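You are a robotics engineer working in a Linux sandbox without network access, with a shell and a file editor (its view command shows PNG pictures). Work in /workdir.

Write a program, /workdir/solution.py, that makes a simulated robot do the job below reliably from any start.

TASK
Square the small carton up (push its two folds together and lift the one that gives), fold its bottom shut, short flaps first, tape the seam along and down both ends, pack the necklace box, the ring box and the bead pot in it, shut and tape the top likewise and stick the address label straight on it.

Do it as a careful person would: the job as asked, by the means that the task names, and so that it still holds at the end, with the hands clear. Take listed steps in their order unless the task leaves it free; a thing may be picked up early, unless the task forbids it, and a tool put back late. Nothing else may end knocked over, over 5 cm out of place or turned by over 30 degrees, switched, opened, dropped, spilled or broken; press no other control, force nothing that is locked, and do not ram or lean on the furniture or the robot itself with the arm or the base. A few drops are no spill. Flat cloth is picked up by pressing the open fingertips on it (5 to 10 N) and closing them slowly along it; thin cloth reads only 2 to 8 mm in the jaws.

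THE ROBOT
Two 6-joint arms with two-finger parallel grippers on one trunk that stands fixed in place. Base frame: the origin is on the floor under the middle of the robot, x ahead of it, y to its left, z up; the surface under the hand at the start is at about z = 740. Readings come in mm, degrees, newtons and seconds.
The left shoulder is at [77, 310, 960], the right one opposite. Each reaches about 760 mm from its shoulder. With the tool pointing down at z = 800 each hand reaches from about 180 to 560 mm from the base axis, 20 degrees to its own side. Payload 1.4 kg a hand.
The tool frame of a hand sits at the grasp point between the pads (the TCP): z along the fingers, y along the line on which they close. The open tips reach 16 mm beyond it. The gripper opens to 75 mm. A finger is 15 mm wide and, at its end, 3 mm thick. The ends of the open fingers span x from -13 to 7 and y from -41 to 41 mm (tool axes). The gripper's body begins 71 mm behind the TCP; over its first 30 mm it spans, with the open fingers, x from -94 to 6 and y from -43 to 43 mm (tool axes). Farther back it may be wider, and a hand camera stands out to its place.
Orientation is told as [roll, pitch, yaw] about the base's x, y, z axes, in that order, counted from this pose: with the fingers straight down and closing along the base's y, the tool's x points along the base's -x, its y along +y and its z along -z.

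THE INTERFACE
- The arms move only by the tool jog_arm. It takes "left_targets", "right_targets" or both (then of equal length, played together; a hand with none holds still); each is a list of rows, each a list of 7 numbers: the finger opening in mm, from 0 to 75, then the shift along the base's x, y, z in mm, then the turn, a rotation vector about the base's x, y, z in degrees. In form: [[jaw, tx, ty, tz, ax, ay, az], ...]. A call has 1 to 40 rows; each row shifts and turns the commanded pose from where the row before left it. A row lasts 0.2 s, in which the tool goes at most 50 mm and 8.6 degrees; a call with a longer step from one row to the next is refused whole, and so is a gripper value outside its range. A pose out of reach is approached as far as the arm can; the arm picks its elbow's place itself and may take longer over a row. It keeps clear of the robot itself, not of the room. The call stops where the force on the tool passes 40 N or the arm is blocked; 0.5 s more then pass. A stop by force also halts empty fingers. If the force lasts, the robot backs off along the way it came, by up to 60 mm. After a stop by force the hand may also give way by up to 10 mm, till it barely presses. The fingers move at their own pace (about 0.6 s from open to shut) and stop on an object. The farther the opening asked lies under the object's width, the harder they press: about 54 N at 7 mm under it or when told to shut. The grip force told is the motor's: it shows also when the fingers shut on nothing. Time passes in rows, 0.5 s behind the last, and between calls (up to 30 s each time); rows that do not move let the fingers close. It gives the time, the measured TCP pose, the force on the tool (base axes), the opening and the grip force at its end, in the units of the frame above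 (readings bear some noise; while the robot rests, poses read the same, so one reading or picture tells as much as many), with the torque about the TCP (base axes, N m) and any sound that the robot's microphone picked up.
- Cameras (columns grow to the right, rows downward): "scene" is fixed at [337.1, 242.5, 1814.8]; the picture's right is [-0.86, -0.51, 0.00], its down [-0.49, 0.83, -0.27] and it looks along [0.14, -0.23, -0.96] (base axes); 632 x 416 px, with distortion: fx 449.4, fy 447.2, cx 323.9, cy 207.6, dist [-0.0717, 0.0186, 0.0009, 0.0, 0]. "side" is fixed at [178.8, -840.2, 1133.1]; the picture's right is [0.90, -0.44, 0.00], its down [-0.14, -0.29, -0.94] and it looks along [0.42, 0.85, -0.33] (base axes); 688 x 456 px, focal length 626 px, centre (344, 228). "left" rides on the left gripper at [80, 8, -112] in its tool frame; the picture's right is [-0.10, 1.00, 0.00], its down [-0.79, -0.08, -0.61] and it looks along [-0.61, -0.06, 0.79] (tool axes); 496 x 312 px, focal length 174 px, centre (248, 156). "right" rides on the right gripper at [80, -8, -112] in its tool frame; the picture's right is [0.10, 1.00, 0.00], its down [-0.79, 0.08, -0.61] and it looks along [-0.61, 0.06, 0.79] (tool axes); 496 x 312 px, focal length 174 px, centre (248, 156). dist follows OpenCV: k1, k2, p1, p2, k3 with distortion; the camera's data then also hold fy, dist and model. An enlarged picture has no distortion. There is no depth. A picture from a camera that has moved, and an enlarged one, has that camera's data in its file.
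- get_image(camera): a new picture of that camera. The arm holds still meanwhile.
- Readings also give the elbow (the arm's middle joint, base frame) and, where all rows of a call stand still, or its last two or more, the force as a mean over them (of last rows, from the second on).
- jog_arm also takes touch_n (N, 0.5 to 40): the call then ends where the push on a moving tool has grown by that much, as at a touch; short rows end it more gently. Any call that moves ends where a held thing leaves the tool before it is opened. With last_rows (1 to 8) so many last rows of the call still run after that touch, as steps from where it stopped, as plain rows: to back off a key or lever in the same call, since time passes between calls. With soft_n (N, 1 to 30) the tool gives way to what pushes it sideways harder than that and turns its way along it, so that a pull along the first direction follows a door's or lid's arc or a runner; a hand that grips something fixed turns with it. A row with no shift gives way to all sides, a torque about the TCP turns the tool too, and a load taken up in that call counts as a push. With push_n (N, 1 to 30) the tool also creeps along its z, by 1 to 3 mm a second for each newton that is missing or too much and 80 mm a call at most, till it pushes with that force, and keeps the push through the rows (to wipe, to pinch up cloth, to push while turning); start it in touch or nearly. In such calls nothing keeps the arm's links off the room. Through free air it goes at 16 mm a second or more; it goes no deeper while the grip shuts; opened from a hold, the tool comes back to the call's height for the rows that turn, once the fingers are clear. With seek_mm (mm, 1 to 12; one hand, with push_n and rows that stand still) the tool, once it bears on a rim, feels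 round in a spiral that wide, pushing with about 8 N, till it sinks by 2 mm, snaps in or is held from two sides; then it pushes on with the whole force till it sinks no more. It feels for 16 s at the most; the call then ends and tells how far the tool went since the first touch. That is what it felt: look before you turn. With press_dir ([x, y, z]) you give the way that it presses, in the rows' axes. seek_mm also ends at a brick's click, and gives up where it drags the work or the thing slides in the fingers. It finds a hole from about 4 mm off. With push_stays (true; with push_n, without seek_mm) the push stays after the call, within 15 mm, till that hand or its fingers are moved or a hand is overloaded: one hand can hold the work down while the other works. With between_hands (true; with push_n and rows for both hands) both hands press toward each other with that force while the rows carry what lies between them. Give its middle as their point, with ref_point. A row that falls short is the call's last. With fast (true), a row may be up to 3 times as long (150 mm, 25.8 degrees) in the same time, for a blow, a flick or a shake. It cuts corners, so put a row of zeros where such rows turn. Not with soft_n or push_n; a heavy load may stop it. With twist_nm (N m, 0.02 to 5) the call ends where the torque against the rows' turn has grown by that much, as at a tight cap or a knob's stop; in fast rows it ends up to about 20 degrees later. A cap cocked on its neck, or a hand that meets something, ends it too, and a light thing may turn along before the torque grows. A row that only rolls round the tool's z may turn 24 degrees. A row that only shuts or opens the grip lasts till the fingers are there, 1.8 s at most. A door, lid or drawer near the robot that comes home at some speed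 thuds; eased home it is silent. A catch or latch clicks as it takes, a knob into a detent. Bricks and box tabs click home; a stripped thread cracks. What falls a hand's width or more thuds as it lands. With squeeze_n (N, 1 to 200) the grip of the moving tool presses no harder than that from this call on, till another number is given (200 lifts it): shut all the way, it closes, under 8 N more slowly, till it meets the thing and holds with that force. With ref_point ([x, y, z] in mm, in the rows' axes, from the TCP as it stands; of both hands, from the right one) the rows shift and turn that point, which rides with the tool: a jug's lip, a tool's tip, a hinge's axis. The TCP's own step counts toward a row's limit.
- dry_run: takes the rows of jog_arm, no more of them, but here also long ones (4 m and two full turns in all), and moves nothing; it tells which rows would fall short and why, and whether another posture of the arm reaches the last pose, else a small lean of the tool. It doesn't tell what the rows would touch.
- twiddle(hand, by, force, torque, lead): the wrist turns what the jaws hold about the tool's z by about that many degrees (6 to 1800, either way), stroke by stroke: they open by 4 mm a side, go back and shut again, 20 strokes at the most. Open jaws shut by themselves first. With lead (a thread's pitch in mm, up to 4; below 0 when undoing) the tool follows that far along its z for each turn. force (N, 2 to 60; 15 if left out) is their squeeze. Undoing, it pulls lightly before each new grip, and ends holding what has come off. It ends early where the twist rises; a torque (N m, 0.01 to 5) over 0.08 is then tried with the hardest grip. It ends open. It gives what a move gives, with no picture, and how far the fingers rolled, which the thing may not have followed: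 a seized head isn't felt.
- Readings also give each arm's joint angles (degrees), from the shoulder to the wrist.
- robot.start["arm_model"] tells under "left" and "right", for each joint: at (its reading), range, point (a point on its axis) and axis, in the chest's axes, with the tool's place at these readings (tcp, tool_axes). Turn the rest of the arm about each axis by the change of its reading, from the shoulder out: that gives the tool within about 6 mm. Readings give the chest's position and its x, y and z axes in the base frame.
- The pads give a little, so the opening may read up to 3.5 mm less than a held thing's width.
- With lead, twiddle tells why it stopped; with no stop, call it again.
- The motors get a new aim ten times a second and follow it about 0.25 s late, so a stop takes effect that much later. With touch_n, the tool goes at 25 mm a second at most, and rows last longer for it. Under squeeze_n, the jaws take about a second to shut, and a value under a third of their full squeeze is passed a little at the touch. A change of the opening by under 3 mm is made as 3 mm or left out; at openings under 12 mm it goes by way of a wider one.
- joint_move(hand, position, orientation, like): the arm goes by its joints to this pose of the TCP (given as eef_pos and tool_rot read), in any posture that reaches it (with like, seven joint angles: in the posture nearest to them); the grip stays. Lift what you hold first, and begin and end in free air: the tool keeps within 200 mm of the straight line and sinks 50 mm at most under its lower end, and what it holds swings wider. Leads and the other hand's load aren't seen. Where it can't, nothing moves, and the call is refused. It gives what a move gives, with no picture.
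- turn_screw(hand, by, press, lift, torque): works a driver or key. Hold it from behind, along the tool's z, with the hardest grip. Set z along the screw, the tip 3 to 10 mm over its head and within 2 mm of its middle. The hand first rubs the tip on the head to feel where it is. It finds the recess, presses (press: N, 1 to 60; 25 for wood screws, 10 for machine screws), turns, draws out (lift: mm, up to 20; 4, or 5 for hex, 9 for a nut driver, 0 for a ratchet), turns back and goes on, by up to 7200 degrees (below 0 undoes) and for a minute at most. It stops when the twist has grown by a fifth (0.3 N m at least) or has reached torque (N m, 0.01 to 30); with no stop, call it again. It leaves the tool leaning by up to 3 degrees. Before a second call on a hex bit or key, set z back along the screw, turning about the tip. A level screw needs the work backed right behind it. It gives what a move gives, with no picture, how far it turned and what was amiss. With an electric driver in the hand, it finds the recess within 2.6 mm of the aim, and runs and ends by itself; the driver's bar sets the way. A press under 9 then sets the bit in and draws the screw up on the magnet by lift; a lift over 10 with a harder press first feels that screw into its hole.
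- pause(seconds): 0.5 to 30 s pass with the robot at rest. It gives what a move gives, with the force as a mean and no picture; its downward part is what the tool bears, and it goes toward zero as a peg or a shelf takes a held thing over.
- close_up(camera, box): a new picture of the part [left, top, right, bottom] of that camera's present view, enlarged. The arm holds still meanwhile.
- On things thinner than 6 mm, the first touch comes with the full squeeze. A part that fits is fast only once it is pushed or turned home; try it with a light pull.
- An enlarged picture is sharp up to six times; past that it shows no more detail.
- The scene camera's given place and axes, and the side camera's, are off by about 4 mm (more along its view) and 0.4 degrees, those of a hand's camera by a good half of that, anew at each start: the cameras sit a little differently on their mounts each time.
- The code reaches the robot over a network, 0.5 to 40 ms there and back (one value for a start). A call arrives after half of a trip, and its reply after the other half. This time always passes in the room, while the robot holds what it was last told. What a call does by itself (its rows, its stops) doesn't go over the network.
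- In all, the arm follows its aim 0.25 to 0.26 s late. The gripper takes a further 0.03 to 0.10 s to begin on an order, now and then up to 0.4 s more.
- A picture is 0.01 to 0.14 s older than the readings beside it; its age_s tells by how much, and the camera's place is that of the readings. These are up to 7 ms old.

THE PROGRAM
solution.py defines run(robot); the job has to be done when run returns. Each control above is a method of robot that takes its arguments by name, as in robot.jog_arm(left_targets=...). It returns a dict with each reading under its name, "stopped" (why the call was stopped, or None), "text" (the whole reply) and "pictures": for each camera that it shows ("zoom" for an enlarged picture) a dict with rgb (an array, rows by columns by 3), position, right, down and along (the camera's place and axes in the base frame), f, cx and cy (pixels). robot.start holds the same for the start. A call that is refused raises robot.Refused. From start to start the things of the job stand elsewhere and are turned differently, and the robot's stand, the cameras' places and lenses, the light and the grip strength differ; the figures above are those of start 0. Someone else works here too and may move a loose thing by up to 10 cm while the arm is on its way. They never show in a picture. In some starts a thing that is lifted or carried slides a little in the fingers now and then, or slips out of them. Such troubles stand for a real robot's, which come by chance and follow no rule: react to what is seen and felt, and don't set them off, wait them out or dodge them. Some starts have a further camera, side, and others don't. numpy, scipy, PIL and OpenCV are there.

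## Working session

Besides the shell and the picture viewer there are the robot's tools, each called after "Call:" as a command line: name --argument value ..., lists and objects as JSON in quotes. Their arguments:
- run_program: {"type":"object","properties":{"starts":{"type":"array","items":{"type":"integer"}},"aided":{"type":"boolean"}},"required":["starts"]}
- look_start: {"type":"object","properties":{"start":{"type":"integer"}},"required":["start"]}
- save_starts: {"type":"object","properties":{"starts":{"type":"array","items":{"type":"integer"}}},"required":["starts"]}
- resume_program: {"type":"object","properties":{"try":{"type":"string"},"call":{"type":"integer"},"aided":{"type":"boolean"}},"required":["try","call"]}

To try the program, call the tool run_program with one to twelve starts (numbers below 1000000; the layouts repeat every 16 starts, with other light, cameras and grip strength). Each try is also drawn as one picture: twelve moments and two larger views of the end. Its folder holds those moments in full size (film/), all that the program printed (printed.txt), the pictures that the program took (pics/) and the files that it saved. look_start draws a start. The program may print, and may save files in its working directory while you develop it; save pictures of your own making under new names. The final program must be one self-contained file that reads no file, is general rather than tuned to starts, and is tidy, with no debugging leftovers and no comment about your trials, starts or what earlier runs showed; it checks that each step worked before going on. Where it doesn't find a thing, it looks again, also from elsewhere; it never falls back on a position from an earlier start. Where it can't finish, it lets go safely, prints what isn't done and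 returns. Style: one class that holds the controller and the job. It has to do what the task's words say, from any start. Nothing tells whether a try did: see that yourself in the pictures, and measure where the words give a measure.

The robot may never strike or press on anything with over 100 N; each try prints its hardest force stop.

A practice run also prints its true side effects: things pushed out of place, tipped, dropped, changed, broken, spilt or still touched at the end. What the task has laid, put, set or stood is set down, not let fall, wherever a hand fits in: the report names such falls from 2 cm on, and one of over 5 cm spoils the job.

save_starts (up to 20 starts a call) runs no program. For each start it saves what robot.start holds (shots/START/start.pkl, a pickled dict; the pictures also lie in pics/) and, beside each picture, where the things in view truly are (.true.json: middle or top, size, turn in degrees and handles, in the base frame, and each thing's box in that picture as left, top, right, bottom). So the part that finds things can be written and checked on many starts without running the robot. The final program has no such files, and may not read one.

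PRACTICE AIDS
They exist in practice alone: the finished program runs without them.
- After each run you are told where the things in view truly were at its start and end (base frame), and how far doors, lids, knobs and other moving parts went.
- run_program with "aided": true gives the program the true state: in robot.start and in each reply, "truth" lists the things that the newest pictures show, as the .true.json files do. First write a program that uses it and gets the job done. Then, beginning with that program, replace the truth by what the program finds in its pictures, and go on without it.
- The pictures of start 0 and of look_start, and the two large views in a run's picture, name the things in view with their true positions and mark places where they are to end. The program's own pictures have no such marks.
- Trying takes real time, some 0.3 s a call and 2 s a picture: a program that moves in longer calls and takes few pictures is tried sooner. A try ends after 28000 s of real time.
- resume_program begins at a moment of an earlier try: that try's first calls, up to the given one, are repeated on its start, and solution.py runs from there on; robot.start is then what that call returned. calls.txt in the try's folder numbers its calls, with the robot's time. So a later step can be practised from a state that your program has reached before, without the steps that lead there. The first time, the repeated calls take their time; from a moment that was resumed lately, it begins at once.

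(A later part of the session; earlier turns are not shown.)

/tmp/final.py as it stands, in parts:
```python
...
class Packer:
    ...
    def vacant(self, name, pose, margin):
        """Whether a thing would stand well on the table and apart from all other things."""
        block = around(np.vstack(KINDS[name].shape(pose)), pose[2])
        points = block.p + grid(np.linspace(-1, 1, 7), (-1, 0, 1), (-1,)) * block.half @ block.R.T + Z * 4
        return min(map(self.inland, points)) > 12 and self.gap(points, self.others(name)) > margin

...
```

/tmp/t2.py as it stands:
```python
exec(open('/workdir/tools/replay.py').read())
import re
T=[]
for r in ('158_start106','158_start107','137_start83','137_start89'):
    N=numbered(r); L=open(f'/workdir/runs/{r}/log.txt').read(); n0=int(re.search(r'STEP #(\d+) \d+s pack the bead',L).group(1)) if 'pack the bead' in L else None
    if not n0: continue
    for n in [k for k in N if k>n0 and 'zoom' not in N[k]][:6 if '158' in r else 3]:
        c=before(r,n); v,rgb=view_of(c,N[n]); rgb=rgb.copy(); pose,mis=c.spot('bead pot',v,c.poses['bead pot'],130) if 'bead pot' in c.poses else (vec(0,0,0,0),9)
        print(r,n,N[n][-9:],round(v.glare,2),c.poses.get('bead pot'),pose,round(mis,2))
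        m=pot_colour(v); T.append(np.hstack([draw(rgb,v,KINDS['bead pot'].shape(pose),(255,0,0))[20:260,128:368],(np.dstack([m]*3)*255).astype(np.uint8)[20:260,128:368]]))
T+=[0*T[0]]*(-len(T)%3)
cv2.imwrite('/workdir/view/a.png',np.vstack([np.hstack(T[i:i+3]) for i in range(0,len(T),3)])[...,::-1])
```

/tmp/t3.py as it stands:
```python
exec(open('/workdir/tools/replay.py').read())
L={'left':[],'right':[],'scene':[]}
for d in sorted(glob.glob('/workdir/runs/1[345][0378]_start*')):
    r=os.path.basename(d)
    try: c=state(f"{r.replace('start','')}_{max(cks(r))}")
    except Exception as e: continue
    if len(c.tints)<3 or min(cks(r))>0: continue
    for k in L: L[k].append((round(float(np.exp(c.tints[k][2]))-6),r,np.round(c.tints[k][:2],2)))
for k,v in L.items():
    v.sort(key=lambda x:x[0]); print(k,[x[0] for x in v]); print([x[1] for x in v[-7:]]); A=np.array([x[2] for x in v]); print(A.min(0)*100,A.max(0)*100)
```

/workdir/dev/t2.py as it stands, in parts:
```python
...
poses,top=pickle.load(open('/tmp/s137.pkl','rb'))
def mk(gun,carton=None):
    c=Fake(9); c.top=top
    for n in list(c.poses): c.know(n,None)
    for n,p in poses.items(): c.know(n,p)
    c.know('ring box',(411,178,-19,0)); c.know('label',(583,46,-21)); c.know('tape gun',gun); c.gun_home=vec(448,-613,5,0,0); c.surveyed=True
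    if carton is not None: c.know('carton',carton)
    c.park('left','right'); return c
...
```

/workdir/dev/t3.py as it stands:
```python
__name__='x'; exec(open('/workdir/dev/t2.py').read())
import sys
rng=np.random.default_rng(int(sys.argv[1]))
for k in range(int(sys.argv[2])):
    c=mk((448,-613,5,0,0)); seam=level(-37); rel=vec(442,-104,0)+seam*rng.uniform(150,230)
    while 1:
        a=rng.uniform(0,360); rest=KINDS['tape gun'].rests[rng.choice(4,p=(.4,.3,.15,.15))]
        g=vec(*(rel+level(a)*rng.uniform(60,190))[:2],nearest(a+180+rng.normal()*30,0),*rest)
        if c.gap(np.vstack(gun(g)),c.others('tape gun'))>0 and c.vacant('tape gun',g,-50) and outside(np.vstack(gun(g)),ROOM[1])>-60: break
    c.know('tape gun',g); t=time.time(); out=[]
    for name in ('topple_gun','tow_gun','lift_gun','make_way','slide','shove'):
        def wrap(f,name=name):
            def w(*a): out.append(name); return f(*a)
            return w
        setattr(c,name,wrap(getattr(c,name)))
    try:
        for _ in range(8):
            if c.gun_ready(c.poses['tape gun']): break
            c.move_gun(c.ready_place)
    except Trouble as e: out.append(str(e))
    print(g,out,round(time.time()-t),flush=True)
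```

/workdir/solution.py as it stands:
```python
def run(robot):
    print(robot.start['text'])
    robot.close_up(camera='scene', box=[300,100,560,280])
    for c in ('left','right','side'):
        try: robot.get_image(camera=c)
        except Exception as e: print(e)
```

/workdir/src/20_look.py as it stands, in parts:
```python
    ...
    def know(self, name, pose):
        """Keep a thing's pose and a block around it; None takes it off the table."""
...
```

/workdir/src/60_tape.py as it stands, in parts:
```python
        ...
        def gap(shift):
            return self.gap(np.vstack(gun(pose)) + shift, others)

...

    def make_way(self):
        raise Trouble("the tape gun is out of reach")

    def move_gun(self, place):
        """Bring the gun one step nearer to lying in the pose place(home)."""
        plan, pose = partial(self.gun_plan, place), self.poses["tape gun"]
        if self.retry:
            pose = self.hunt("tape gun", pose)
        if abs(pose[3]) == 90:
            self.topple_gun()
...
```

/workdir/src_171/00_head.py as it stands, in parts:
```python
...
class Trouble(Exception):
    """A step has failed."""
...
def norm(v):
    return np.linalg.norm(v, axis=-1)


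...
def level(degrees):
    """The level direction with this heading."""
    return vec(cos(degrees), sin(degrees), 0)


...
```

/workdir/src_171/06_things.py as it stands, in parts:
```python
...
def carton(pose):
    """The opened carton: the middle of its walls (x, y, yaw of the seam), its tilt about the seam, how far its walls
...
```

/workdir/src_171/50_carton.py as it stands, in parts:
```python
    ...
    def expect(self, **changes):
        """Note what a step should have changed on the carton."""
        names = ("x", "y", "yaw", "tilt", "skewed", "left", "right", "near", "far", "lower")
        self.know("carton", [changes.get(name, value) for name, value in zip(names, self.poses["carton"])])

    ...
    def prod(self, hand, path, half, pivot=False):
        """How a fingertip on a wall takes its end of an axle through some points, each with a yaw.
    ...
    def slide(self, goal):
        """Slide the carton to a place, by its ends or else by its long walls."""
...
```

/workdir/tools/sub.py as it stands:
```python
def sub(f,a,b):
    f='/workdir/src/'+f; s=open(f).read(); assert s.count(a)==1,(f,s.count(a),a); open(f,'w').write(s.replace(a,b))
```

```bash
cd /workdir && cat > dev/t4.py <<'EOF'
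__name__='x'; exec(open('/workdir/dev/t2.py').read())
import sys
c=mk((448,-613,5,0,0))
for g in GOODS: c.know(g,None)
lower=int(sys.argv[1]); c.expect(lower=lower)
h=c.rim()[2]-55
for x in (340,370,400,430):
    out=[]
    for y in (-130,-90,-50,-10):
        r=[]
        for swing,aside,half in ((0,-25,103.5),(-90,0,73.5),(-90,-50,73.5),(0,20,103.5)):
            yaw=-37; path=[(vec(x,y,h)+aside*level(yaw+swing+90),yaw+swing)]*5
            r.append(round(min(c.prod(hand,path,half)[0] for hand in SIDE)))
        out.append(r)
    print(lower,x,out,flush=True)
EOF
(python3 dev/t4.py 0 > /tmp/o1 & python3 dev/t4.py 90 > /tmp/o2; wait); cat /tmp/o1 /tmp/o2
```

```text
0 340 [[0, 19, 8, 8], [0, 19, 8, 8], [3, 19, 8, 8], [5, 19, 8, 8]]
0 370 [[9, 24, 17, 11], [10, 24, 17, 11], [10, 24, 17, 14], [9, 21, 17, 12]]
0 400 [[7, 22, 23, 8], [11, 22, 23, 11], [12, 22, 20, 14], [14, 24, 19, 15]]
0 430 [[7, 19, 22, 7], [8, 19, 24, 11], [11, 20, 23, 11], [14, 21, 23, 13]]
90 340 [[-4, 12, 7, 1], [-4, 12, 7, 1], [-4, 12, 7, 5], [-4, 12, 7, 5]]
90 370 [[1, 16, 12, 5], [2, 16, 12, 6], [2, 16, 12, 10], [5, 16, 12, 10]]
90 400 [[6, 15, 16, 8], [6, 13, 16, 11], [7, 19, 16, 11], [11, 19, 16, 11]]
90 430 [[7, 7, 15, 6], [8, 11, 19, 6], [11, 10, 19, 7], [11, 21, 19, 10]]
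```

```bash
cd /workdir && python3 - <<'EOF'
exec(open('/workdir/tools/sub.py').read())
sub('60_tape.py','''    def make_way(self):
        raise Trouble("the tape gun is out of reach")
''','''    def make_way(self):
        """Slide the carton away from a gun that has fallen too close beside it."""
        pose = self.poses.get("carton")
        goals = [] if pose is None else [vec(*at, *pose[2:]) for at in product(range(360, 441, 20), range(-130, -9, 20))]
        goals = [goal for goal in goals if norm(goal - pose) > 25 and self.vacant("carton", goal, 30)]
        if not goals:
            raise Trouble("the tape gun is out of reach")
        self.slide(max(goals, key=lambda goal: self.gap(np.vstack(carton(goal)), ["tape gun"]) - 0.2 * norm(goal - pose))[:3])
''')
EOF
(timeout 550 python3 dev/t3.py 1 20 > /tmp/o1 2>&1 & timeout 550 python3 dev/t3.py 2 40 > /tmp/o2 2>&1; wait); cat /tmp/o1 /tmp/o2 | grep -v "'lift_gun'\] [0-9]$\|zzz" ; grep -h make_way /tmp/o1 /tmp/o2; cat /tmp/o1 /tmp/o2 | wc -l
```

```text
[ 717.2 -213.   108.2  180.    -5. ] ['tow_gun', 'make_way', 'slide', 'tow_gun', 'lift_gun', 'topple_gun', 'lift_gun'] 11
[ 488.4 -266.9   12.8  180.    -5. ] ['lift_gun', 'topple_gun'] 1
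[ 606.4 -138.6 -127.5   90.    -6. ] ['topple_gun', 'make_way', 'slide', 'topple_gun', 'tow_gun', 'lift_gun'] 8
[ 717.2 -213.   108.2  180.    -5. ] ['tow_gun', 'make_way', 'slide', 'tow_gun', 'lift_gun', 'topple_gun', 'lift_gun'] 11
[ 497.4 -283.9   40.9  -90.   -20. ] ['topple_gun', 'make_way', 'slide', 'topple_gun', 'lift_gun'] 9
[ 513.7 -237.5   35.1  -90.   -20. ] ['topple_gun', 'make_way', 'slide', 'topple_gun', 'lift_gun'] 5
[ 522.  -264.4   64.8  -90.   -20. ] ['topple_gun', 'make_way', 'slide', 'topple_gun', 'lift_gun'] 6
[ 663.4  -99.7 -105.6   90.    -6. ] ['topple_gun', 'make_way', 'slide', 'topple_gun', 'tow_gun', 'lift_gun'] 7
[ 530.8 -261.9   25.8   90.    -6. ] ['topple_gun', 'make_way', 'slide', 'topple_gun', 'lift_gun', 'topple_gun', 'lift_gun'] 8
[ 687.3 -263.6  115.5  180.    -5. ] ['tow_gun', 'make_way', 'slide', 'tow_gun', 'lift_gun', 'topple_gun', 'lift_gun'] 9
60
```

```bash
cd /workdir && ls && wc -l src/*.py && cat tools/mkfinal.py
```

```text
__pycache__
ck
dev
final_171.py
last.sh
lg.sh
log.txt
mk.sh
old
pics
pics.sh
res.sh
runs
shots
skews.pkl
solution.py
src
src_137
src_143
src_150
src_156
src_158
src_166
src_170
src_171
start0
tools
view
   217 src/00_head.py
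   105 src/05_sight.py
   187 src/06_things.py
   254 src/10_motion.py
   311 src/20_look.py
   121 src/30_goods.py
   160 src/40_square.py
   263 src/50_carton.py
    81 src/55_pack.py
   289 src/60_tape.py
   117 src/70_label.py
   122 src/80_job.py
   122 src/90_dev.py
  2349 total
"""Builds the clean solution.py from src/: strips the logging and adds run()."""
import glob, re, sys
text = ''.join(open(f).read() for f in sorted(glob.glob('/workdir/src/[0-8]*.py')))
out = []
for line in text.split('\n'):
    s = line.strip()
    if s.startswith(('log(', 'if via: log(', 'self.misfit = misfit')):
        continue
    out.append(re.sub(r'; (log|self\.trace_label|self\.note_tape)\(.*$', '', line))
text = '\n'.join(out).rstrip('\n') + '\n\n\ndef run(robot):\n    Packer(robot).work()\n'
assert not re.search(r'(?<![.\w])log\(|trace_label|note_tape|self\.misfit', text)
open(sys.argv[1] if len(sys.argv) > 1 else '/workdir/solution.py', 'w').write(text)
compile(text, 'solution.py', 'exec')
print('final built', text.count('\n'), 'lines')
```

```bash
cd /workdir && cat src/20_look.py
```

```text
    # ---------------------------------------------------------------- looking

    def view(self, camera, picture):
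        """Make a view of a picture: the camera's true place, colours against the table top's, the robot masked."""
        colour = np.log(cv2.GaussianBlur(picture["rgb"].astype(np.float32), (0, 0), 0.7) + 6)
        view = View(np.array(picture["position"]), np.column_stack([picture[key] for key in ("right", "down", "along")]),
                    picture["f"], vec(picture["cx"], picture["cy"]),
                    colour[..., 0] - colour[..., 1], colour[..., 1] - colour[..., 2], colour[..., 1])
        if camera in SIDE:
            view = self.mounted(camera, view, self.reading(camera), self.skew[camera])
        else:
            view = view._replace(p=view.p + self.scene_error)
        parts = []
        for hand in SIDE:
            p, R = self.pose(hand)
            own = hand_parts(self.width(hand))[:3 if hand == camera else 5]
            parts += [p + grown(part, 5 if hand == camera else 10) @ R.T for part in own]
            if hand != camera:
                parts += [point + grid(*[(-50, 50)] * 3) for point in spine(hand, joints_for(hand, p, R))]
                parts += [grown(wrist_motor(hand, p, R), 12)]
        free = silhouette(view, [part for part in parts if ((part - view.p) @ view.R)[:, 2].min() > 5]) == 0
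        top = silhouette(view, [grid((x, x + 50), (y, y + 50), (TABLE,))
                                for x, y in product(range(350, 700, 50), range(-650, 400, 50))
                                if (vec(x, y, TABLE) - view.p) @ view.R[:, 2] > 80]) > 0
        top &= free & (np.abs(view.red) < 0.2) & (np.abs(view.yellow - 0.05) < 0.25) & (view.light > np.log(70))
        top &= view.red + view.yellow < 0.35            # the card is warmer than that under any colour cast
        if top.mean() > 0.08 or camera not in self.tints:
            self.tints[camera] = [np.median(channel[top if top.any() else free]) for channel in view[4:7]]
        red, yellow, light = (channel - tint for channel, tint in zip(view[4:7], self.tints[camera]))
        return View(*view[:4], red, yellow, light, free, np.log(255 + 6) - self.tints[camera][2])

    @staticmethod
    def mounted(hand, view, reading, skew):
        """A hand camera's view, moved from its reported place to its true one."""
        p, R = chain(hand, joints_for(hand, *reading) + skew[:6])[2:]
        change = R @ reading[1].T
        return view._replace(p=p + skew[6:9] + R @ skew[9:] + change @ (view.p - reading[0]), R=change @ view.R)

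    def look(self, camera):
        return self.view(camera, self.call("get_image", camera=camera)["pictures"][camera])

    def overview(self, point=None, size=None):
        """An undistorted picture by the scene camera: of all that it sees, or of a stretch around a point."""
        whole = self.scene["rgb"].shape[1::-1]
        box = vec(0, 0, *whole)
        if point is not None:
            ray = point - self.scene["position"] - self.scene_error
            local = np.array([self.scene[key] for key in ("right", "down", "along")]) @ ray
            middle = local[:2] / local[2] * self.scene["f"] + (self.scene["cx"], self.scene["cy"])
            half = np.minimum(vec(whole[0] / whole[1], 1) * self.scene["f"] * size / 2 / local[2], box[2:] / 2)
            middle = np.clip(middle, half, whole - half)
            box = np.concatenate([middle - half, middle + half])
        return self.view("scene", self.call("close_up", camera="scene", box=[int(v) for v in box])["pictures"]["zoom"])

    def viewpoints(self, hand, point, distances, heights=(50, 62, 74, 86)):
        """Ways from which the hand's camera sees a point above the fingers, with their joint angles."""
        found = []
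        for distance, height, bearing, roll in product(distances, heights, range(0, 360, 20), range(0, 360, 30)):
            towards = level(bearing) * cos(height) - Z * sin(height)
            R = axes(towards, level(roll) + Z * 0.01) @ turn(Y, 10)
            way = touch(point - towards * distance, R, 75, at=LENS)
            q = self.joints(hand, way)
            if (q > RANGE[:, 0] + 10).all() and (q < RANGE[:, 1] - 10).all() and q[2] > BEND + 25:
                found.append((way, q))
        return found

    def look_at(self, hand, point, distance, wish=lambda way: 0.0, **options):
        """Take a picture of a point with a hand, from the nearest good place."""
        here = self.joints(hand, self.way[hand])
        choices = self.viewpoints(hand, point, (distance, distance * 1.2), **options)
        for way, _ in sorted(choices, key=lambda choice: wish(choice[0]) + 0.3 * norm(choice[1] - here)):
            if self.fits(hand, way):
                self.travel(hand, way)
                return self.look(hand)
        raise Trouble(f"the {hand} hand finds no place to look from")

    def know(self, name, pose):
        """Keep a thing's pose and a block around it; None takes it off the table."""
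        self.poses.pop(name, None)
        self.things.pop(name, None)
        if pose is not None:
            parts = placed([LABEL_ROOM], *pose) if name == "label" else KINDS[name].shape(pose)
            parts = parts[2:5] if name == "tape gun" else [np.vstack(parts)]
            self.poses[name], self.things[name] = vec(*pose), [around(part, pose[2]) for part in parts]

    def sight(self, view, name, but=()):
        """A view with the mask of a thing's colour, and where neither the robot nor another thing interferes."""
        others = [grown(part, 4)
                  for other, pose in self.poses.items() if other not in (name, *but) for part in KINDS[other].shape(pose)]
        mask = KINDS[name].colour(view)
        known = view.free & (silhouette(view, [part for part in others if ((part - view.p) @ view.R[:, 2]).min() > 5]) == 0)
        if name == "carton" and self.packed:
            inside = silhouette(view, placed([grid((-88, 88), (-58, 58), (0, 62))], *self.poses["carton"][:3]))
            mask, known = np.maximum(mask, inside), known & ~((inside > 0) & table_colour(view))
        if name in ("bead pot", "ring box", "feeder", "carton"):
            known &= silhouette(view, self.patches(view, limit=1000 if name == "feeder" else 720)) > 0
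        return view, mask, known

    def patches(self, view, near=None, within=None, limit=1000):
        """Squares that cover the table top, or its part near a point, in front of a camera."""
        middles = grid(np.arange(200, limit, 20), np.arange(-900, 800, 20), (TABLE,))
        middles = middles[(middles - view.p) @ view.R[:, 2] > 40]
        if near is not None:
            middles = middles[norm(middles[:, :2] - near[:2]) < within]
        return [middle + grid((-10, 10), (-10, 10), (0,)) for middle in middles if self.inland(middle) > 10]

    def inland(self, point):
        """How far a point lies inside the table top's outline."""
        return cv2.pointPolygonTest(self.top, (float(point[0]), float(point[1])), True)

    def find_table(self, *views):
        sheet = np.stack(np.meshgrid(np.arange(0, 1300, 4.0), np.arange(-1100, 1000, 4.0), TABLE), axis=-1)[:, :, 0]
        plain = np.any([(sample(view, table_colour(view) & view.free, sheet) > 0.5)
                        & (norm(sheet - view.p) < 2 * (view.p[2] - TABLE)) for view in views], axis=0)
        plain = cv2.morphologyEx(plain.astype(np.uint8), cv2.MORPH_OPEN, np.ones((5, 5)))
        _, regions, stats, _ = cv2.connectedComponentsWithStats(plain)
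        if len(stats) < 2:
            raise Trouble("the table isn't seen")
        self.top = cv2.convexHull(sheet[regions == 1 + stats[1:, cv2.CC_STAT_AREA].argmax()][:, :2].astype(np.float32))

    def locate(self, name, views, guess, within=0, spread=(12, 12, 6), turns=None, but=()):
        """A thing's pose in some views, looked for within a distance of a guess; and how badly it matches."""
        kind = KINDS[name]
        sights = [self.sight(view, name, but) for view in views]
        if within:
            turns = period_of(name, guess) / 2 if turns is None else turns
            region = self.patches(views[0], vec(*guess), within)
            guess = search(sights[0], kind.shape, guess, guess[2] + np.arange(-turns, turns + 1, 7.5), region, kind.shades)
        pose, _, misfit = fit(sights, kind.shape, guess, spread, shades=kind.shades)
        if name == "tape gun":              # the roll alone doesn't tell how the gun is turned
            (roller, G), (view, mask, known) = gun_frame(pose), sights[0]
            handle = sample(view, mask * known, roller + grid(range(-285, -184, 10), (0,), (30,))[None] @ G.T)
            misfit = max(misfit, 0.55 * ((handle > 0.7).sum() < 3))
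        return pose, misfit

    def spot(self, name, view, guess, within):
        """Locate a thing in a view, whichever way up it is."""
        found = []
        for rest, reach in product(sorted(KINDS[name].rests, key=lambda rest: rest != tuple(guess[3:])), (0, within)):
            pose, misfit = self.locate(name, [view], (*guess[:3], *rest), reach, but=("flat carton",) * (name in GOODS))
            found.append((pose, misfit + 0.04 * any(rest)))
            if misfit < 0.12:
                break
        return min(found, key=lambda each: each[1])

    def hunt(self, name, guess=(), gone=False):
        """Find a thing anywhere on the table: with the scene camera, or else with the hands' cameras.

        If it has been seen to be gone from the guess, the scene camera isn't believed to see it there."""
        self.know(name, None)
        view = self.overview()
        pose, misfit = self.spot(name, view, guess if len(guess) else MIDDLE, 1500)
        likely = [pose[:2]] if misfit < 0.6 else [vec(*guess[:2])] if len(guess) else []
        misfit += gone and norm(pose[:2] - guess[:2]) < 20

        def remoteness(place):
            shown = sample(view, view.free, vec(*place, 0) + grid(*[range(-120, 121, 40)] * 2, (TABLE,))[None]).mean()
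            return 600 * shown + sum(norm(place - other) for other in likely)

        places = likely + sorted(map(np.array, product((400, 580), range(-560, 400, 180))), key=remoteness)
        while misfit > 0.4 and places:
            pose, misfit = self.glance(name, places.pop(0), pose[2])
        if misfit > 0.4:
            raise Trouble(f"the {name} isn't found")
        self.know(name, pose)
        return pose

    def glance(self, name, place, yaw):
        """Look for a thing around a place with the nearer hand; what is seen badly or off the middle is looked at again."""
        for _ in range(3):
            hand = "left" if place[1] > -100 else "right"
            self.park(OTHER[hand])
            view = self.look_at(hand, vec(*place, TABLE), 300,        # from high up, and with the thing lying across the picture
                                lambda way: -0.5 * (way.p + way.R @ LENS)[2] - 60 * abs(way.R[:, 1] @ level(yaw)))
            pose, misfit = self.spot(name, view, (*place, yaw), 200); log('glance', place, pose, misfit)
            if misfit > 0.5 or misfit < 0.3 and norm(pose[:2] - place) < 60:
                break
            place, yaw = pose[:2], pose[2]
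        return pose, misfit

    def is_there(self, hand, name, within):
        """Measure a thing under a hand with its camera; tells whether it is about where it was thought to be.

        If that camera keeps missing what other pictures show, they are believed."""
        before, missed = self.poses[name], self.overlooked[hand, name]
        if missed > 2:
            return True
        pose, misfit = self.spot(name, self.look(hand), before, 130); log('seen', name, pose, misfit)
        if misfit > (0.5 if norm((pose - before)[:2]) < 12 else 0.35):
            self.overlooked[hand, name] += 1
            self.go(hand, self.shifted(hand, Z * 50))
            self.park(hand)
            self.hunt(name, before, gone=not missed)
            return False
        period = period_of(name, pose)
        pose[2] = nearest(pose[2], before[2], period) if period > 45 else before[2]
        self.know(name, pose)
        return norm(pose - before) < within

    def confirm(self, view=None):
        """Make sure that the carton still stands where it was measured, as far as the arms let it be seen."""
        name = "carton" if "carton" in self.poses else "flat carton"
        middle = self.things[name][0].p
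        view, card, known = self.sight(view or self.overview(middle, 620), "carton", but=("flat carton",))
        cover = silhouette(view, KINDS[name].shape(self.poses[name])) > 0
        pixel = norm(middle - view.p) / view.f
        close = cv2.blur(cover.astype(np.float32), (int(120 / pixel),) * 2) > 0.01
        loads = [grown(self.way[hand].p + load @ self.way[hand].R.T, 10) for hand, load in self.held.items() if len(load)]
        wrong = known & close & (silhouette(view, loads) == 0) & np.where(cover, table_colour(view), card > 0.5)
        wrong = cv2.morphologyEx(wrong.astype(np.uint8), cv2.MORPH_OPEN, np.ones((int(12 / pixel),) * 2)); log('confirm', round(wrong.sum() * pixel ** 2))
        if wrong.sum() * pixel ** 2 > 900:
            raise Trouble("the carton has been moved")

    def survey(self):
        """Find the table and all things on it, and learn where the hands truly are."""
        self.things["unknown"] = [Block(vec(520, 0, TABLE), np.eye(3), vec(280, 900, 75))]
        self.park(*sorted(SIDE, key=lambda hand: -SIDE[hand] * self.way[hand].p[1]))
        view = self.overview()
        self.find_table(view)
        missing = []
        for name in ("tape gun", "flat carton", "feeder", *GOODS):
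            pose, misfit = self.locate(name, [view], (*MIDDLE, *KINDS[name].rests[0]), 1500)
            if misfit < 0.4:
                self.know(name, pose)
            elif name != "flat carton":
                missing.append(name)
        self.measure_flat()
        if not missing:
            del self.things["unknown"]
        for hand in SIDE:
            self.calibrate(hand)
        self.find_table(view, *map(self.look, SIDE))
        self.centre_frame()
        for name in missing:
            self.hunt(name)
        self.find_label()
        self.things.pop("unknown", None)
        sweep = grid(np.linspace(-106, 106, 9), np.linspace(-75, 150, 8), (50,))
        self.rolling = max(ROLLING, key=lambda place: min(self.gap(placed([sweep], *place)[0], FIXED), 45))
        self.surveyed = True

    def centre_frame(self):
        """What both arms seem to stand off their places is the scene camera's error: shift the frame by that."""
        by = -np.mean([skew[6:9] for skew in self.skew.values()], axis=0) * vec(1, 1, 0)
        self.scene_error = self.scene_error + by
        self.top += by[:2].astype(np.float32)
        for hand in SIDE:
            self.skew[hand][6:9] += by
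            self.way[hand] = self.shifted(hand, by)
        for name, pose in list(self.poses.items()):
            self.know(name, (*pose[:2] + by[:2], *pose[2:]))

    def measure_flat(self):
        """Measure the flat carton; the slots between its upper flaps tell which end is which."""
        x, y, yaw = self.poses["flat carton"] if "flat carton" in self.poses else self.hunt("flat carton")
        view = self.overview(vec(x, y, TABLE) + 70 * level(yaw), 520)
        pose, misfit = self.locate("flat carton", [view], (x, y, yaw), 130, turns=30)
        if misfit > 0.15:
            pose = self.hunt("flat carton", (x, y, yaw))
            view = self.overview(vec(*pose[:2], TABLE) + 70 * level(pose[2]), 520)
        ends = [pose, vec(*pose[:2] + 140 * level(pose[2])[:2], pose[2] + 180)]
        slots = grid(np.arange(33, 48), (-105, -90, -75, 75, 90, 105), (12,))
        dark = [sample(view, view.light, placed([slots], *end)[0].reshape(-1, 6, 3)).min(axis=0).mean() for end in ends]
        pose = self.locate("flat carton", [view], ends[int(np.argmin(dark))])[0]
        self.know("flat carton", (*pose[:2], nearest(pose[2], -80)))

    def calibrate(self, hand):
        """Learn how the arm differs from its readings, from pictures of the flat carton in many postures."""
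        for _ in range(3):
            pose = self.poses["flat carton"]
            choices = self.viewpoints(hand, vec(*pose[:2], TABLE) + 70 * level(pose[2]), (290, 350, 410), (38, 50, 62, 74, 86))
            choices = [choice for choice in choices if self.fits(hand, choice[0])]
            chosen, shots = [], []
            for _ in range(min(7, len(choices))):
                chosen.append(max(choices, key=lambda choice: min(
                    [norm((choice[1] - q) * vec(0.5, 1, 1, 1, 1.5, 0.6)) for _, q in chosen] or [-abs(choice[1][5])])))
            for way, _ in sorted(chosen, key=lambda choice: choice[1][5]):
                self.travel(hand, way)
                shots.append((self.look(hand), self.reading(hand)))
            self.park(hand)
            self.measure_flat()
            skew, agreeing = self.skew_from(hand, shots)
            if agreeing >= 4 and norm(self.poses["flat carton"] - pose) < 3:
                self.skew[hand] = skew
                self.way[hand] = Way(*self.place(hand, joints_for(hand, *self.asked[hand])), 75, NONE, NONE)
                return
        raise Trouble(f"the {hand} arm can't be calibrated")

    def skew_from(self, hand, shots):
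        """The skew that explains pictures of the flat carton, and how many of them agree with it."""
        parts = KINDS["flat carton"].shape(self.poses["flat carton"])

        def misses(skew):
            out = [skew / SKEW_SPREAD]
            for (view, reading), seen, weight in matches:
                true = self.mounted(hand, view, reading, skew)
                out.append(0.3 * weight @ np.concatenate([true.p - seen.p, turn_vector(true.R @ seen.R.T)]))
            return np.concatenate(out)

        skew = np.zeros(12)
        for blurs, spread, limit in (((10, 7, 4, 2), 1.0, 0.1), ((7, 4, 2), 0.6, 0.06), ((4, 2, 1, 1), 0.6, 0.03)):
            matches = []
            for shot in shots:
                view = self.mounted(hand, *shot, skew)
                change, information, misfit = fit([self.sight(view, "flat carton")], lambda _: parts, np.zeros(6),
                                                  vec(12, 12, 12, 3, 3, 3) * spread, blurs, nudged)
                if misfit < limit:
                    matches.append((shot, nudged(view, change), np.linalg.cholesky(information).T))
            skew = least_squares(misses, skew, loss="cauchy", f_scale=1.5).x
        return skew, int((norm(misses(skew)[12:].reshape(-1, 6)) < 4).sum())
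```

```bash
cd /workdir && cat src/00_head.py src/05_sight.py
```

```text
"""Squares a carton up, shuts and tapes its bottom, packs it, shuts and tapes its top and labels it.

Units are mm, degrees and newtons, in the robot's base frame as the scene camera sees it.
"""
import re
from collections import Counter, namedtuple
from functools import partial
from itertools import product

import cv2
import numpy as np
from scipy.optimize import least_squares
from scipy.spatial.transform import Rotation

X, Y, Z = np.eye(3)
NONE = np.zeros(3)
TABLE = 740.0
DOWN = np.diag([-1.0, 1.0, -1.0])           # tool axes with the fingers straight down
TIP = np.array([0.0, 0.0, 16.0])            # the fingertips in the tool's frame
TIPS = np.array(list(product((-8, 7), (-3, 3), (16,))), float)     # their corners, when they are shut
NIB = np.array([-8.0, -37.5, 16.0])         # the corner of an open finger that catches the flat carton's fold
LENS = np.array([80.0, 0.0, -112.0])        # a hand's camera in the tool's frame
SIDE = {"left": 1, "right": -1}
OTHER = {"left": "right", "right": "left"}

# The arms: link lengths, joint ranges and joint stiffness (N m / rad).
UPPER, FORE, LINK = 264.0, np.hypot(245, 60), 74.0
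BEND = np.degrees(np.arctan2(60, 245))
HAND = np.array([44.0, 0.0, 166.3])
RANGE = np.array([[-148, 173], [-88, 118], [2, 175], [-88, 88], [2, 178], [-118, 118]], float)
STIFF = np.array([80.0, 80.0, 80.0, 10.0, 10.0, 10.0])
LAG = 105.0         # how far a command may lie beyond the tool without the arm's being taken for blocked
# How far an arm may differ from its readings: six joint zeros, its base's place and its camera's place.
SKEW_SPREAD = np.array([0.7, 0.4, 0.5, 2.5, 1.5, 3.0, 15, 12, 4, 2.5, 2.5, 2.5])

# Where a hand is wanted: TCP, tool axes, opening, and the force and the torque about the TCP that it exerts.
Way = namedtuple("Way", "p R jaw force torque")
# A block: its middle, its axes and half of its size.
Block = namedtuple("Block", "p R half")
# A picture: the camera, three colour maps (logarithms, 0 on the table top), where the robot hides nothing,
# and the greatest light that it can show.
View = namedtuple("View", "p R f centre red yellow light free glare", defaults=(None, 1.0))

TRUNK = Block(np.zeros(3), np.eye(3), np.array([182.0, 600, 892]))          # what the robot keeps its hands out of
BULK = np.array([(0, 0, 16), *product((6, -94), (-43, 43), (-71, -101)), *product((-14, -74), (-30, 30), (-195,)),
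                 *product((80,), (-15, 15), (-112,))], float)               # the hand's outermost points


class Trouble(Exception):
    """A step has failed."""


# -------------------------------------------------------------------- geometry

def vec(*values):
    return np.array(values, float)


def norm(v):
    return np.linalg.norm(v, axis=-1)


def unit(v):
    return v / norm(v)


def sin(degrees):
    return np.sin(np.radians(degrees))


def cos(degrees):
    return np.cos(np.radians(degrees))


def heading(v):
    return np.degrees(np.arctan2(v[1], v[0]))


def level(degrees):
    """The level direction with this heading."""
    return vec(cos(degrees), sin(degrees), 0)


def nearest(angle, to, period=360):
    return to + (angle - to + period / 2) % period - period / 2


def turn(axis, degrees=1.0):
    """The matrix of a turn about an axis, or of a rotation vector in degrees."""
    return cv2.Rodrigues(np.radians(np.asarray(axis, float) * degrees))[0]


def turn_vector(R):
    return np.degrees(Rotation.from_matrix(R).as_rotvec())


def axes(z, x):
    """Tool axes with the fingers along z and the camera's side towards x."""
    z = unit(z)
    x = unit(x - z * (x @ z))
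    return np.column_stack([x, np.cross(z, x), z])


def grid(xs, ys, zs):
    return np.array(list(product(xs, ys, zs)), float)


def grown(points, by):
    return (points[:, None] + grid(*[(-by, by)] * 3)).reshape(-1, 3)


def corners(block, grow=0.0):
    return block.p + (grid(*[(-1, 1)] * 3) * (block.half + grow)) @ block.R.T


def around(points, yaw):
    """The upright block, turned by yaw, that holds some points."""
    R = turn(Z, yaw)
    low, high = (points @ R).min(axis=0), (points @ R).max(axis=0)
    return Block(R @ (low + high) / 2, R, (high - low) / 2)


def outside(points, block):
    """How far the nearest of some points lies outside a block (below 0: inside)."""
    beyond = np.abs((points - block.p) @ block.R) - block.half
    return (norm(np.maximum(beyond, 0)) + np.minimum(beyond.max(axis=1), 0)).min()


# -------------------------------------------------------------------- the arms

def joints_for(hand, p, R):
    """The joint angles for a tool pose."""
    side = SIDE[hand]
    wrist = p - R @ HAND - vec(60, 300 * side, 960)
    swing = heading(wrist)
    local = turn(Z, -swing) @ R
    pitch = np.degrees(np.arctan2(-local[2, 2], local[0, 2]))
    yaw = np.degrees(np.arcsin(np.clip(local[1, 2], -1, 1)))
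    rest = (turn(Y, pitch) @ turn(Z, yaw)).T @ local
    roll = np.degrees(np.arctan2(rest[2, 1], rest[1, 1]))
    out, up = np.hypot(*wrist[:2]) - 20 - LINK * cos(pitch), wrist[2] + LINK * sin(pitch)
    elbow = np.degrees(np.arccos(np.clip((out ** 2 + up ** 2 - UPPER ** 2 - FORE ** 2) / (2 * UPPER * FORE), -1, 1)))
    shoulder = np.degrees(np.arctan2(out, up) - np.arctan2(FORE * sin(elbow), UPPER + FORE * cos(elbow)))
    return vec(-side * swing, shoulder, elbow + BEND, pitch - (shoulder + elbow + BEND - 90), 90 + side * yaw, -side * roll)


def chain(hand, q):
    """Points on the six joints' axes, those axes, the TCP and the tool axes at some joint angles."""
    side = SIDE[hand]
    base, R1 = vec(60, 300 * side, 960), turn(Z, -side * q[0])
    shoulder = base + R1 @ vec(20, 0, 0)
    elbow = shoulder + R1 @ turn(Y, q[1]) @ vec(0, 0, UPPER)
    R3 = R1 @ turn(Y, q[1] + q[2] - 90)
    fourth = elbow + R3 @ vec(245, 0, 60)
    R4 = R3 @ turn(Y, q[3])
    wrist = fourth + R4 @ vec(LINK, 0, 0)
    R = R4 @ turn(Z, side * (q[4] - 90)) @ turn(X, -side * q[5]) @ turn(Y, 90)
    points = np.array([base, shoulder, elbow, fourth, wrist, wrist])
    hinges = np.array([-side * Z, R1[:, 1], R1[:, 1], R1[:, 1], side * R4[:, 2], -side * R[:, 2]])
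    return points, hinges, wrist + R @ HAND, R


def leeway(hand, q):
    """About how many degrees a posture keeps from the joints' ends, a stretched elbow and the robot's trunk."""
    points, _, p, R = chain(hand, q)
    trunk = min(outside(p + BULK @ R.T, TRUNK), outside(points[3:5], TRUNK) - 30)
    return min((q - RANGE[:, 0]).min(), (RANGE[:, 1] - q).min(), (q[2] - BEND - 12) / 2, trunk / 2.5)


def spine(hand, q):
    """Points along the middle of an arm, from the shoulder into the hand."""
    points, _, p, R = chain(hand, q)
    knots = [*points[1:5], p + R @ vec(0, 0, -86)]
    return np.vstack([np.linspace(a, b, count) for a, b, count in zip(knots, knots[1:], (8, 12, 4, 5))])


def hand_parts(jaw):
    """The fingers, the gripper's body, its motor and the camera as convex parts in the tool's frame."""
    sections = ((-8, 16, 3), (-25, -5, 7), (-60, -35, 15), (-100, -52, 24), (-94, -71, 24))
    fingers = [np.vstack([grid((7, x / 2, x), (s * jaw / 2, s * (jaw / 2 + thick)), (z,)) for x, z, thick in sections])
               for s in (1, -1)]
    return fingers + [grid(range(-94, 7, 20), (-43, -14, 14, 43), (-71, -101)), grid((-14, -74), (-30, 30), (-130, -166, -195)),
                      grid((10, 40, 68, 92), (-20, 20), (-100, -124))]


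def wrist_motor(hand, p, R):
    """Points of the motor that stands out from the wrist at a tool pose."""
    wrist = p - R @ HAND
    aside = level(heading(wrist - vec(60, 300 * SIDE[hand], 0)) + 90)
    out = unit(np.cross(R[:, 2], aside))
    return wrist + grid((50, 100), (-27, 27), (-27, 27)) @ np.array([out, aside, np.cross(out, aside)])


def touch(point, R, jaw=0.0, push=NONE, at=TIP):
    """The way that brings the tool's point `at` to a point and pushes there."""
    lever = R @ at
    return Way(point - lever, R, jaw, np.asarray(push, float), np.cross(lever, push) / 1000)


def grasp_axes(side, tilt=0.0, lean=0.0):
    """Tool axes for a grip from above with the camera on a side; a tilt takes the hand away from that side."""
    R = axes(-Z, side)
    return turn(R[:, 0], lean) @ turn(R[:, 1], tilt) @ R


def carried(way, pose, goal):
    """The way that goes along with a thing from one pose on the table to another."""
    T = turn(Z, goal[2] - pose[2])
    return way._replace(p=vec(*goal[:2], 0) + T @ (way.p - vec(*pose[:2], 0)), R=T @ way.R)


def between(a, b, share):
    R = turn(turn_vector(b.R @ a.R.T), share) @ a.R
    return Way(a.p + (b.p - a.p) * share, R, b.jaw, a.force + (b.force - a.force) * share,
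               a.torque + (b.torque - a.torque) * share)


# -------------------------------------------------------------------- pictures

def project(view, points):
    local = (points - view.p) @ view.R
    return local[..., :2] / np.maximum(local[..., 2:], 5) * view.f + view.centre


def on_level(view, pixel, z=TABLE):
    """The point at a height that a pixel shows."""
    ray = view.R @ vec(*(pixel - view.centre) / view.f, 1)
    return view.p + ray * (z - view.p[2]) / ray[2]


def nudged(view, change):
    """The same picture, as taken by a camera that is shifted and turned."""
    return view._replace(p=view.p + change[:3], R=turn(change[3:]) @ view.R)


def sample(view, image, points):
    """The values of an image at a sheet of points in the room."""
    where = (project(view, points) - 0.5).astype(np.float32)
    return cv2.remap(image.astype(np.float32), where[..., 0], where[..., 1], cv2.INTER_LINEAR)


def silhouette(view, parts, window=None, fine=1, shades=None):
    """The share of each pixel that convex parts cover; the window is (left, top, columns, rows, pixel size).

    Parts with shades are layers that hide each other, and the first of them is flat."""
    left, top, columns, rows, size = window or (0, 0, *view.light.shape[::-1], 1)
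    canvas = np.zeros((rows * fine, columns * fine), np.uint8)
    layers = list(zip(parts, shades or [1] * len(parts)))
    if shades and np.linalg.det(parts[0][:3] - view.p) < 0:
        layers.reverse()
    for part, shade in layers:
        points = np.clip((project(view, part) - (left, top)) * fine / size - 0.5, -8000, 8000)
        cv2.fillConvexPoly(canvas, cv2.convexHull(np.round(points * 16).astype(np.int32)), 255 * shade, cv2.LINE_8, 4)
    return cv2.resize(canvas, (columns, rows), interpolation=cv2.INTER_AREA).astype(np.float32) / 255


def search(sight, shape, guess, yaws, region, shades=None):
    """The pose, within a region of the table, at which a shape covers a mask best."""
    view, mask, known = sight
    rows, columns = np.array(mask.shape) // 2
    evidence = cv2.resize((mask * known + 0.3 * ~known).astype(np.float32), (columns, rows), interpolation=cv2.INTER_AREA)
    allowed = silhouette(view, region, (0, 0, columns, rows, 2)) > 0
    anchor = project(view, vec(*guess[:2], TABLE))
    best = (-np.inf, guess)
    for yaw in yaws:
        parts = shape([*guess[:2], yaw, *guess[3:]])
        radius = min(int(np.abs(project(view, np.vstack(parts)) - anchor).max() / 2) + 5, columns)
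        cover = silhouette(view, parts, (*(anchor - 2 * radius - 1), 2 * radius + 1, 2 * radius + 1, 2), 1, shades)
        rim = cv2.dilate(cover, np.ones((7, 7))) - cover
        kernel = cover / (cover.sum() + 1) - 0.5 * rim / (rim.sum() + 1)
        score = cv2.filter2D(evidence, -1, kernel, borderType=cv2.BORDER_CONSTANT)
        _, top, _, pixel = cv2.minMaxLoc(np.where(allowed, score, -1))
        if top > best[0]:
            best = (top, [*on_level(view, 2 * vec(*pixel) + 1)[:2], yaw, *guess[3:]])
    return vec(*best[1])


def fit(sights, shape, guess, spread, blurs=(7, 4, 2, 1, 1), moved=lambda view, x: view, shades=None):
    """Fit the silhouette of shape(x) to masks; a sight is a view, a mask and where that mask can be trusted.

    Those numbers of x that have no spread are kept. Gives x, its information matrix, and the share of the silhouette
    that is wrong or could not be seen."""
    guess, spread = np.array(guess, float), np.maximum(np.pad(spread, (0, len(guess) - len(spread))), 1e-6)
    crops = []
    for view, mask, known in sights:
        points = project(view, np.vstack(shape(guess)))
        extent = np.ptp(points, axis=0).max()
        low = np.maximum(points.min(axis=0) - 0.25 * extent - 6, 0).astype(int)
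        high = np.minimum(points.max(axis=0) + 0.25 * extent + 6, mask.shape[::-1]).astype(int)
        size = max(1, round((high - low).max() / 220))
        columns, rows = (high - low) // size
        if min(columns, rows) > 8:
            cut = np.s_[low[1]:low[1] + rows * size, low[0]:low[0] + columns * size]
            crops.append((view, (*low, columns, rows, size), *(
                cv2.resize(image[cut].astype(np.float32), (columns, rows), interpolation=cv2.INTER_AREA)
                for image in (mask * known, known))))
    if not crops:
        return guess, np.diag(spread ** -2), 1.0

    def misfit(x, blur):
        parts = shape(x)
        return np.concatenate([
            cv2.GaussianBlur(silhouette(moved(view, x), parts, window, 4, shades) * known - mask, (0, 0), blur)
            [::blur, ::blur].ravel() for view, window, mask, known in crops]) * blur ** 1.5

    x, free = guess.copy(), spread > 1e-5
    for blur in blurs:
        for _ in range(3):
            miss, steps = misfit(x, blur), spread * 0.02 * (blur + 1)
            slopes = np.column_stack([misfit(x + step, blur) - misfit(x - step, blur) if step.max() > 1e-5 else 0 * miss
                                      for step in np.diag(steps)]) / (2 * steps)
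            information = slopes.T @ slopes + np.diag(spread ** -2)
            x -= free * np.linalg.solve(information, slopes.T @ miss + (x - guess) / spread ** 2)
    wrong = seen = whole = 0.0
    for view, window, mask, known in crops:
        cover = silhouette(moved(view, x), shape(x), window, 4, shades)
        close = cv2.blur(cover, (max(window[2:4]) // 10,) * 2) + cover > 0.01
        wrong += np.abs(cover * known - mask)[close].sum()
        seen, whole = seen + (cover * known).sum(), whole + cover.sum()
    return x, information, wrong / seen if seen > 0.3 * whole > 0 else 1.0
```

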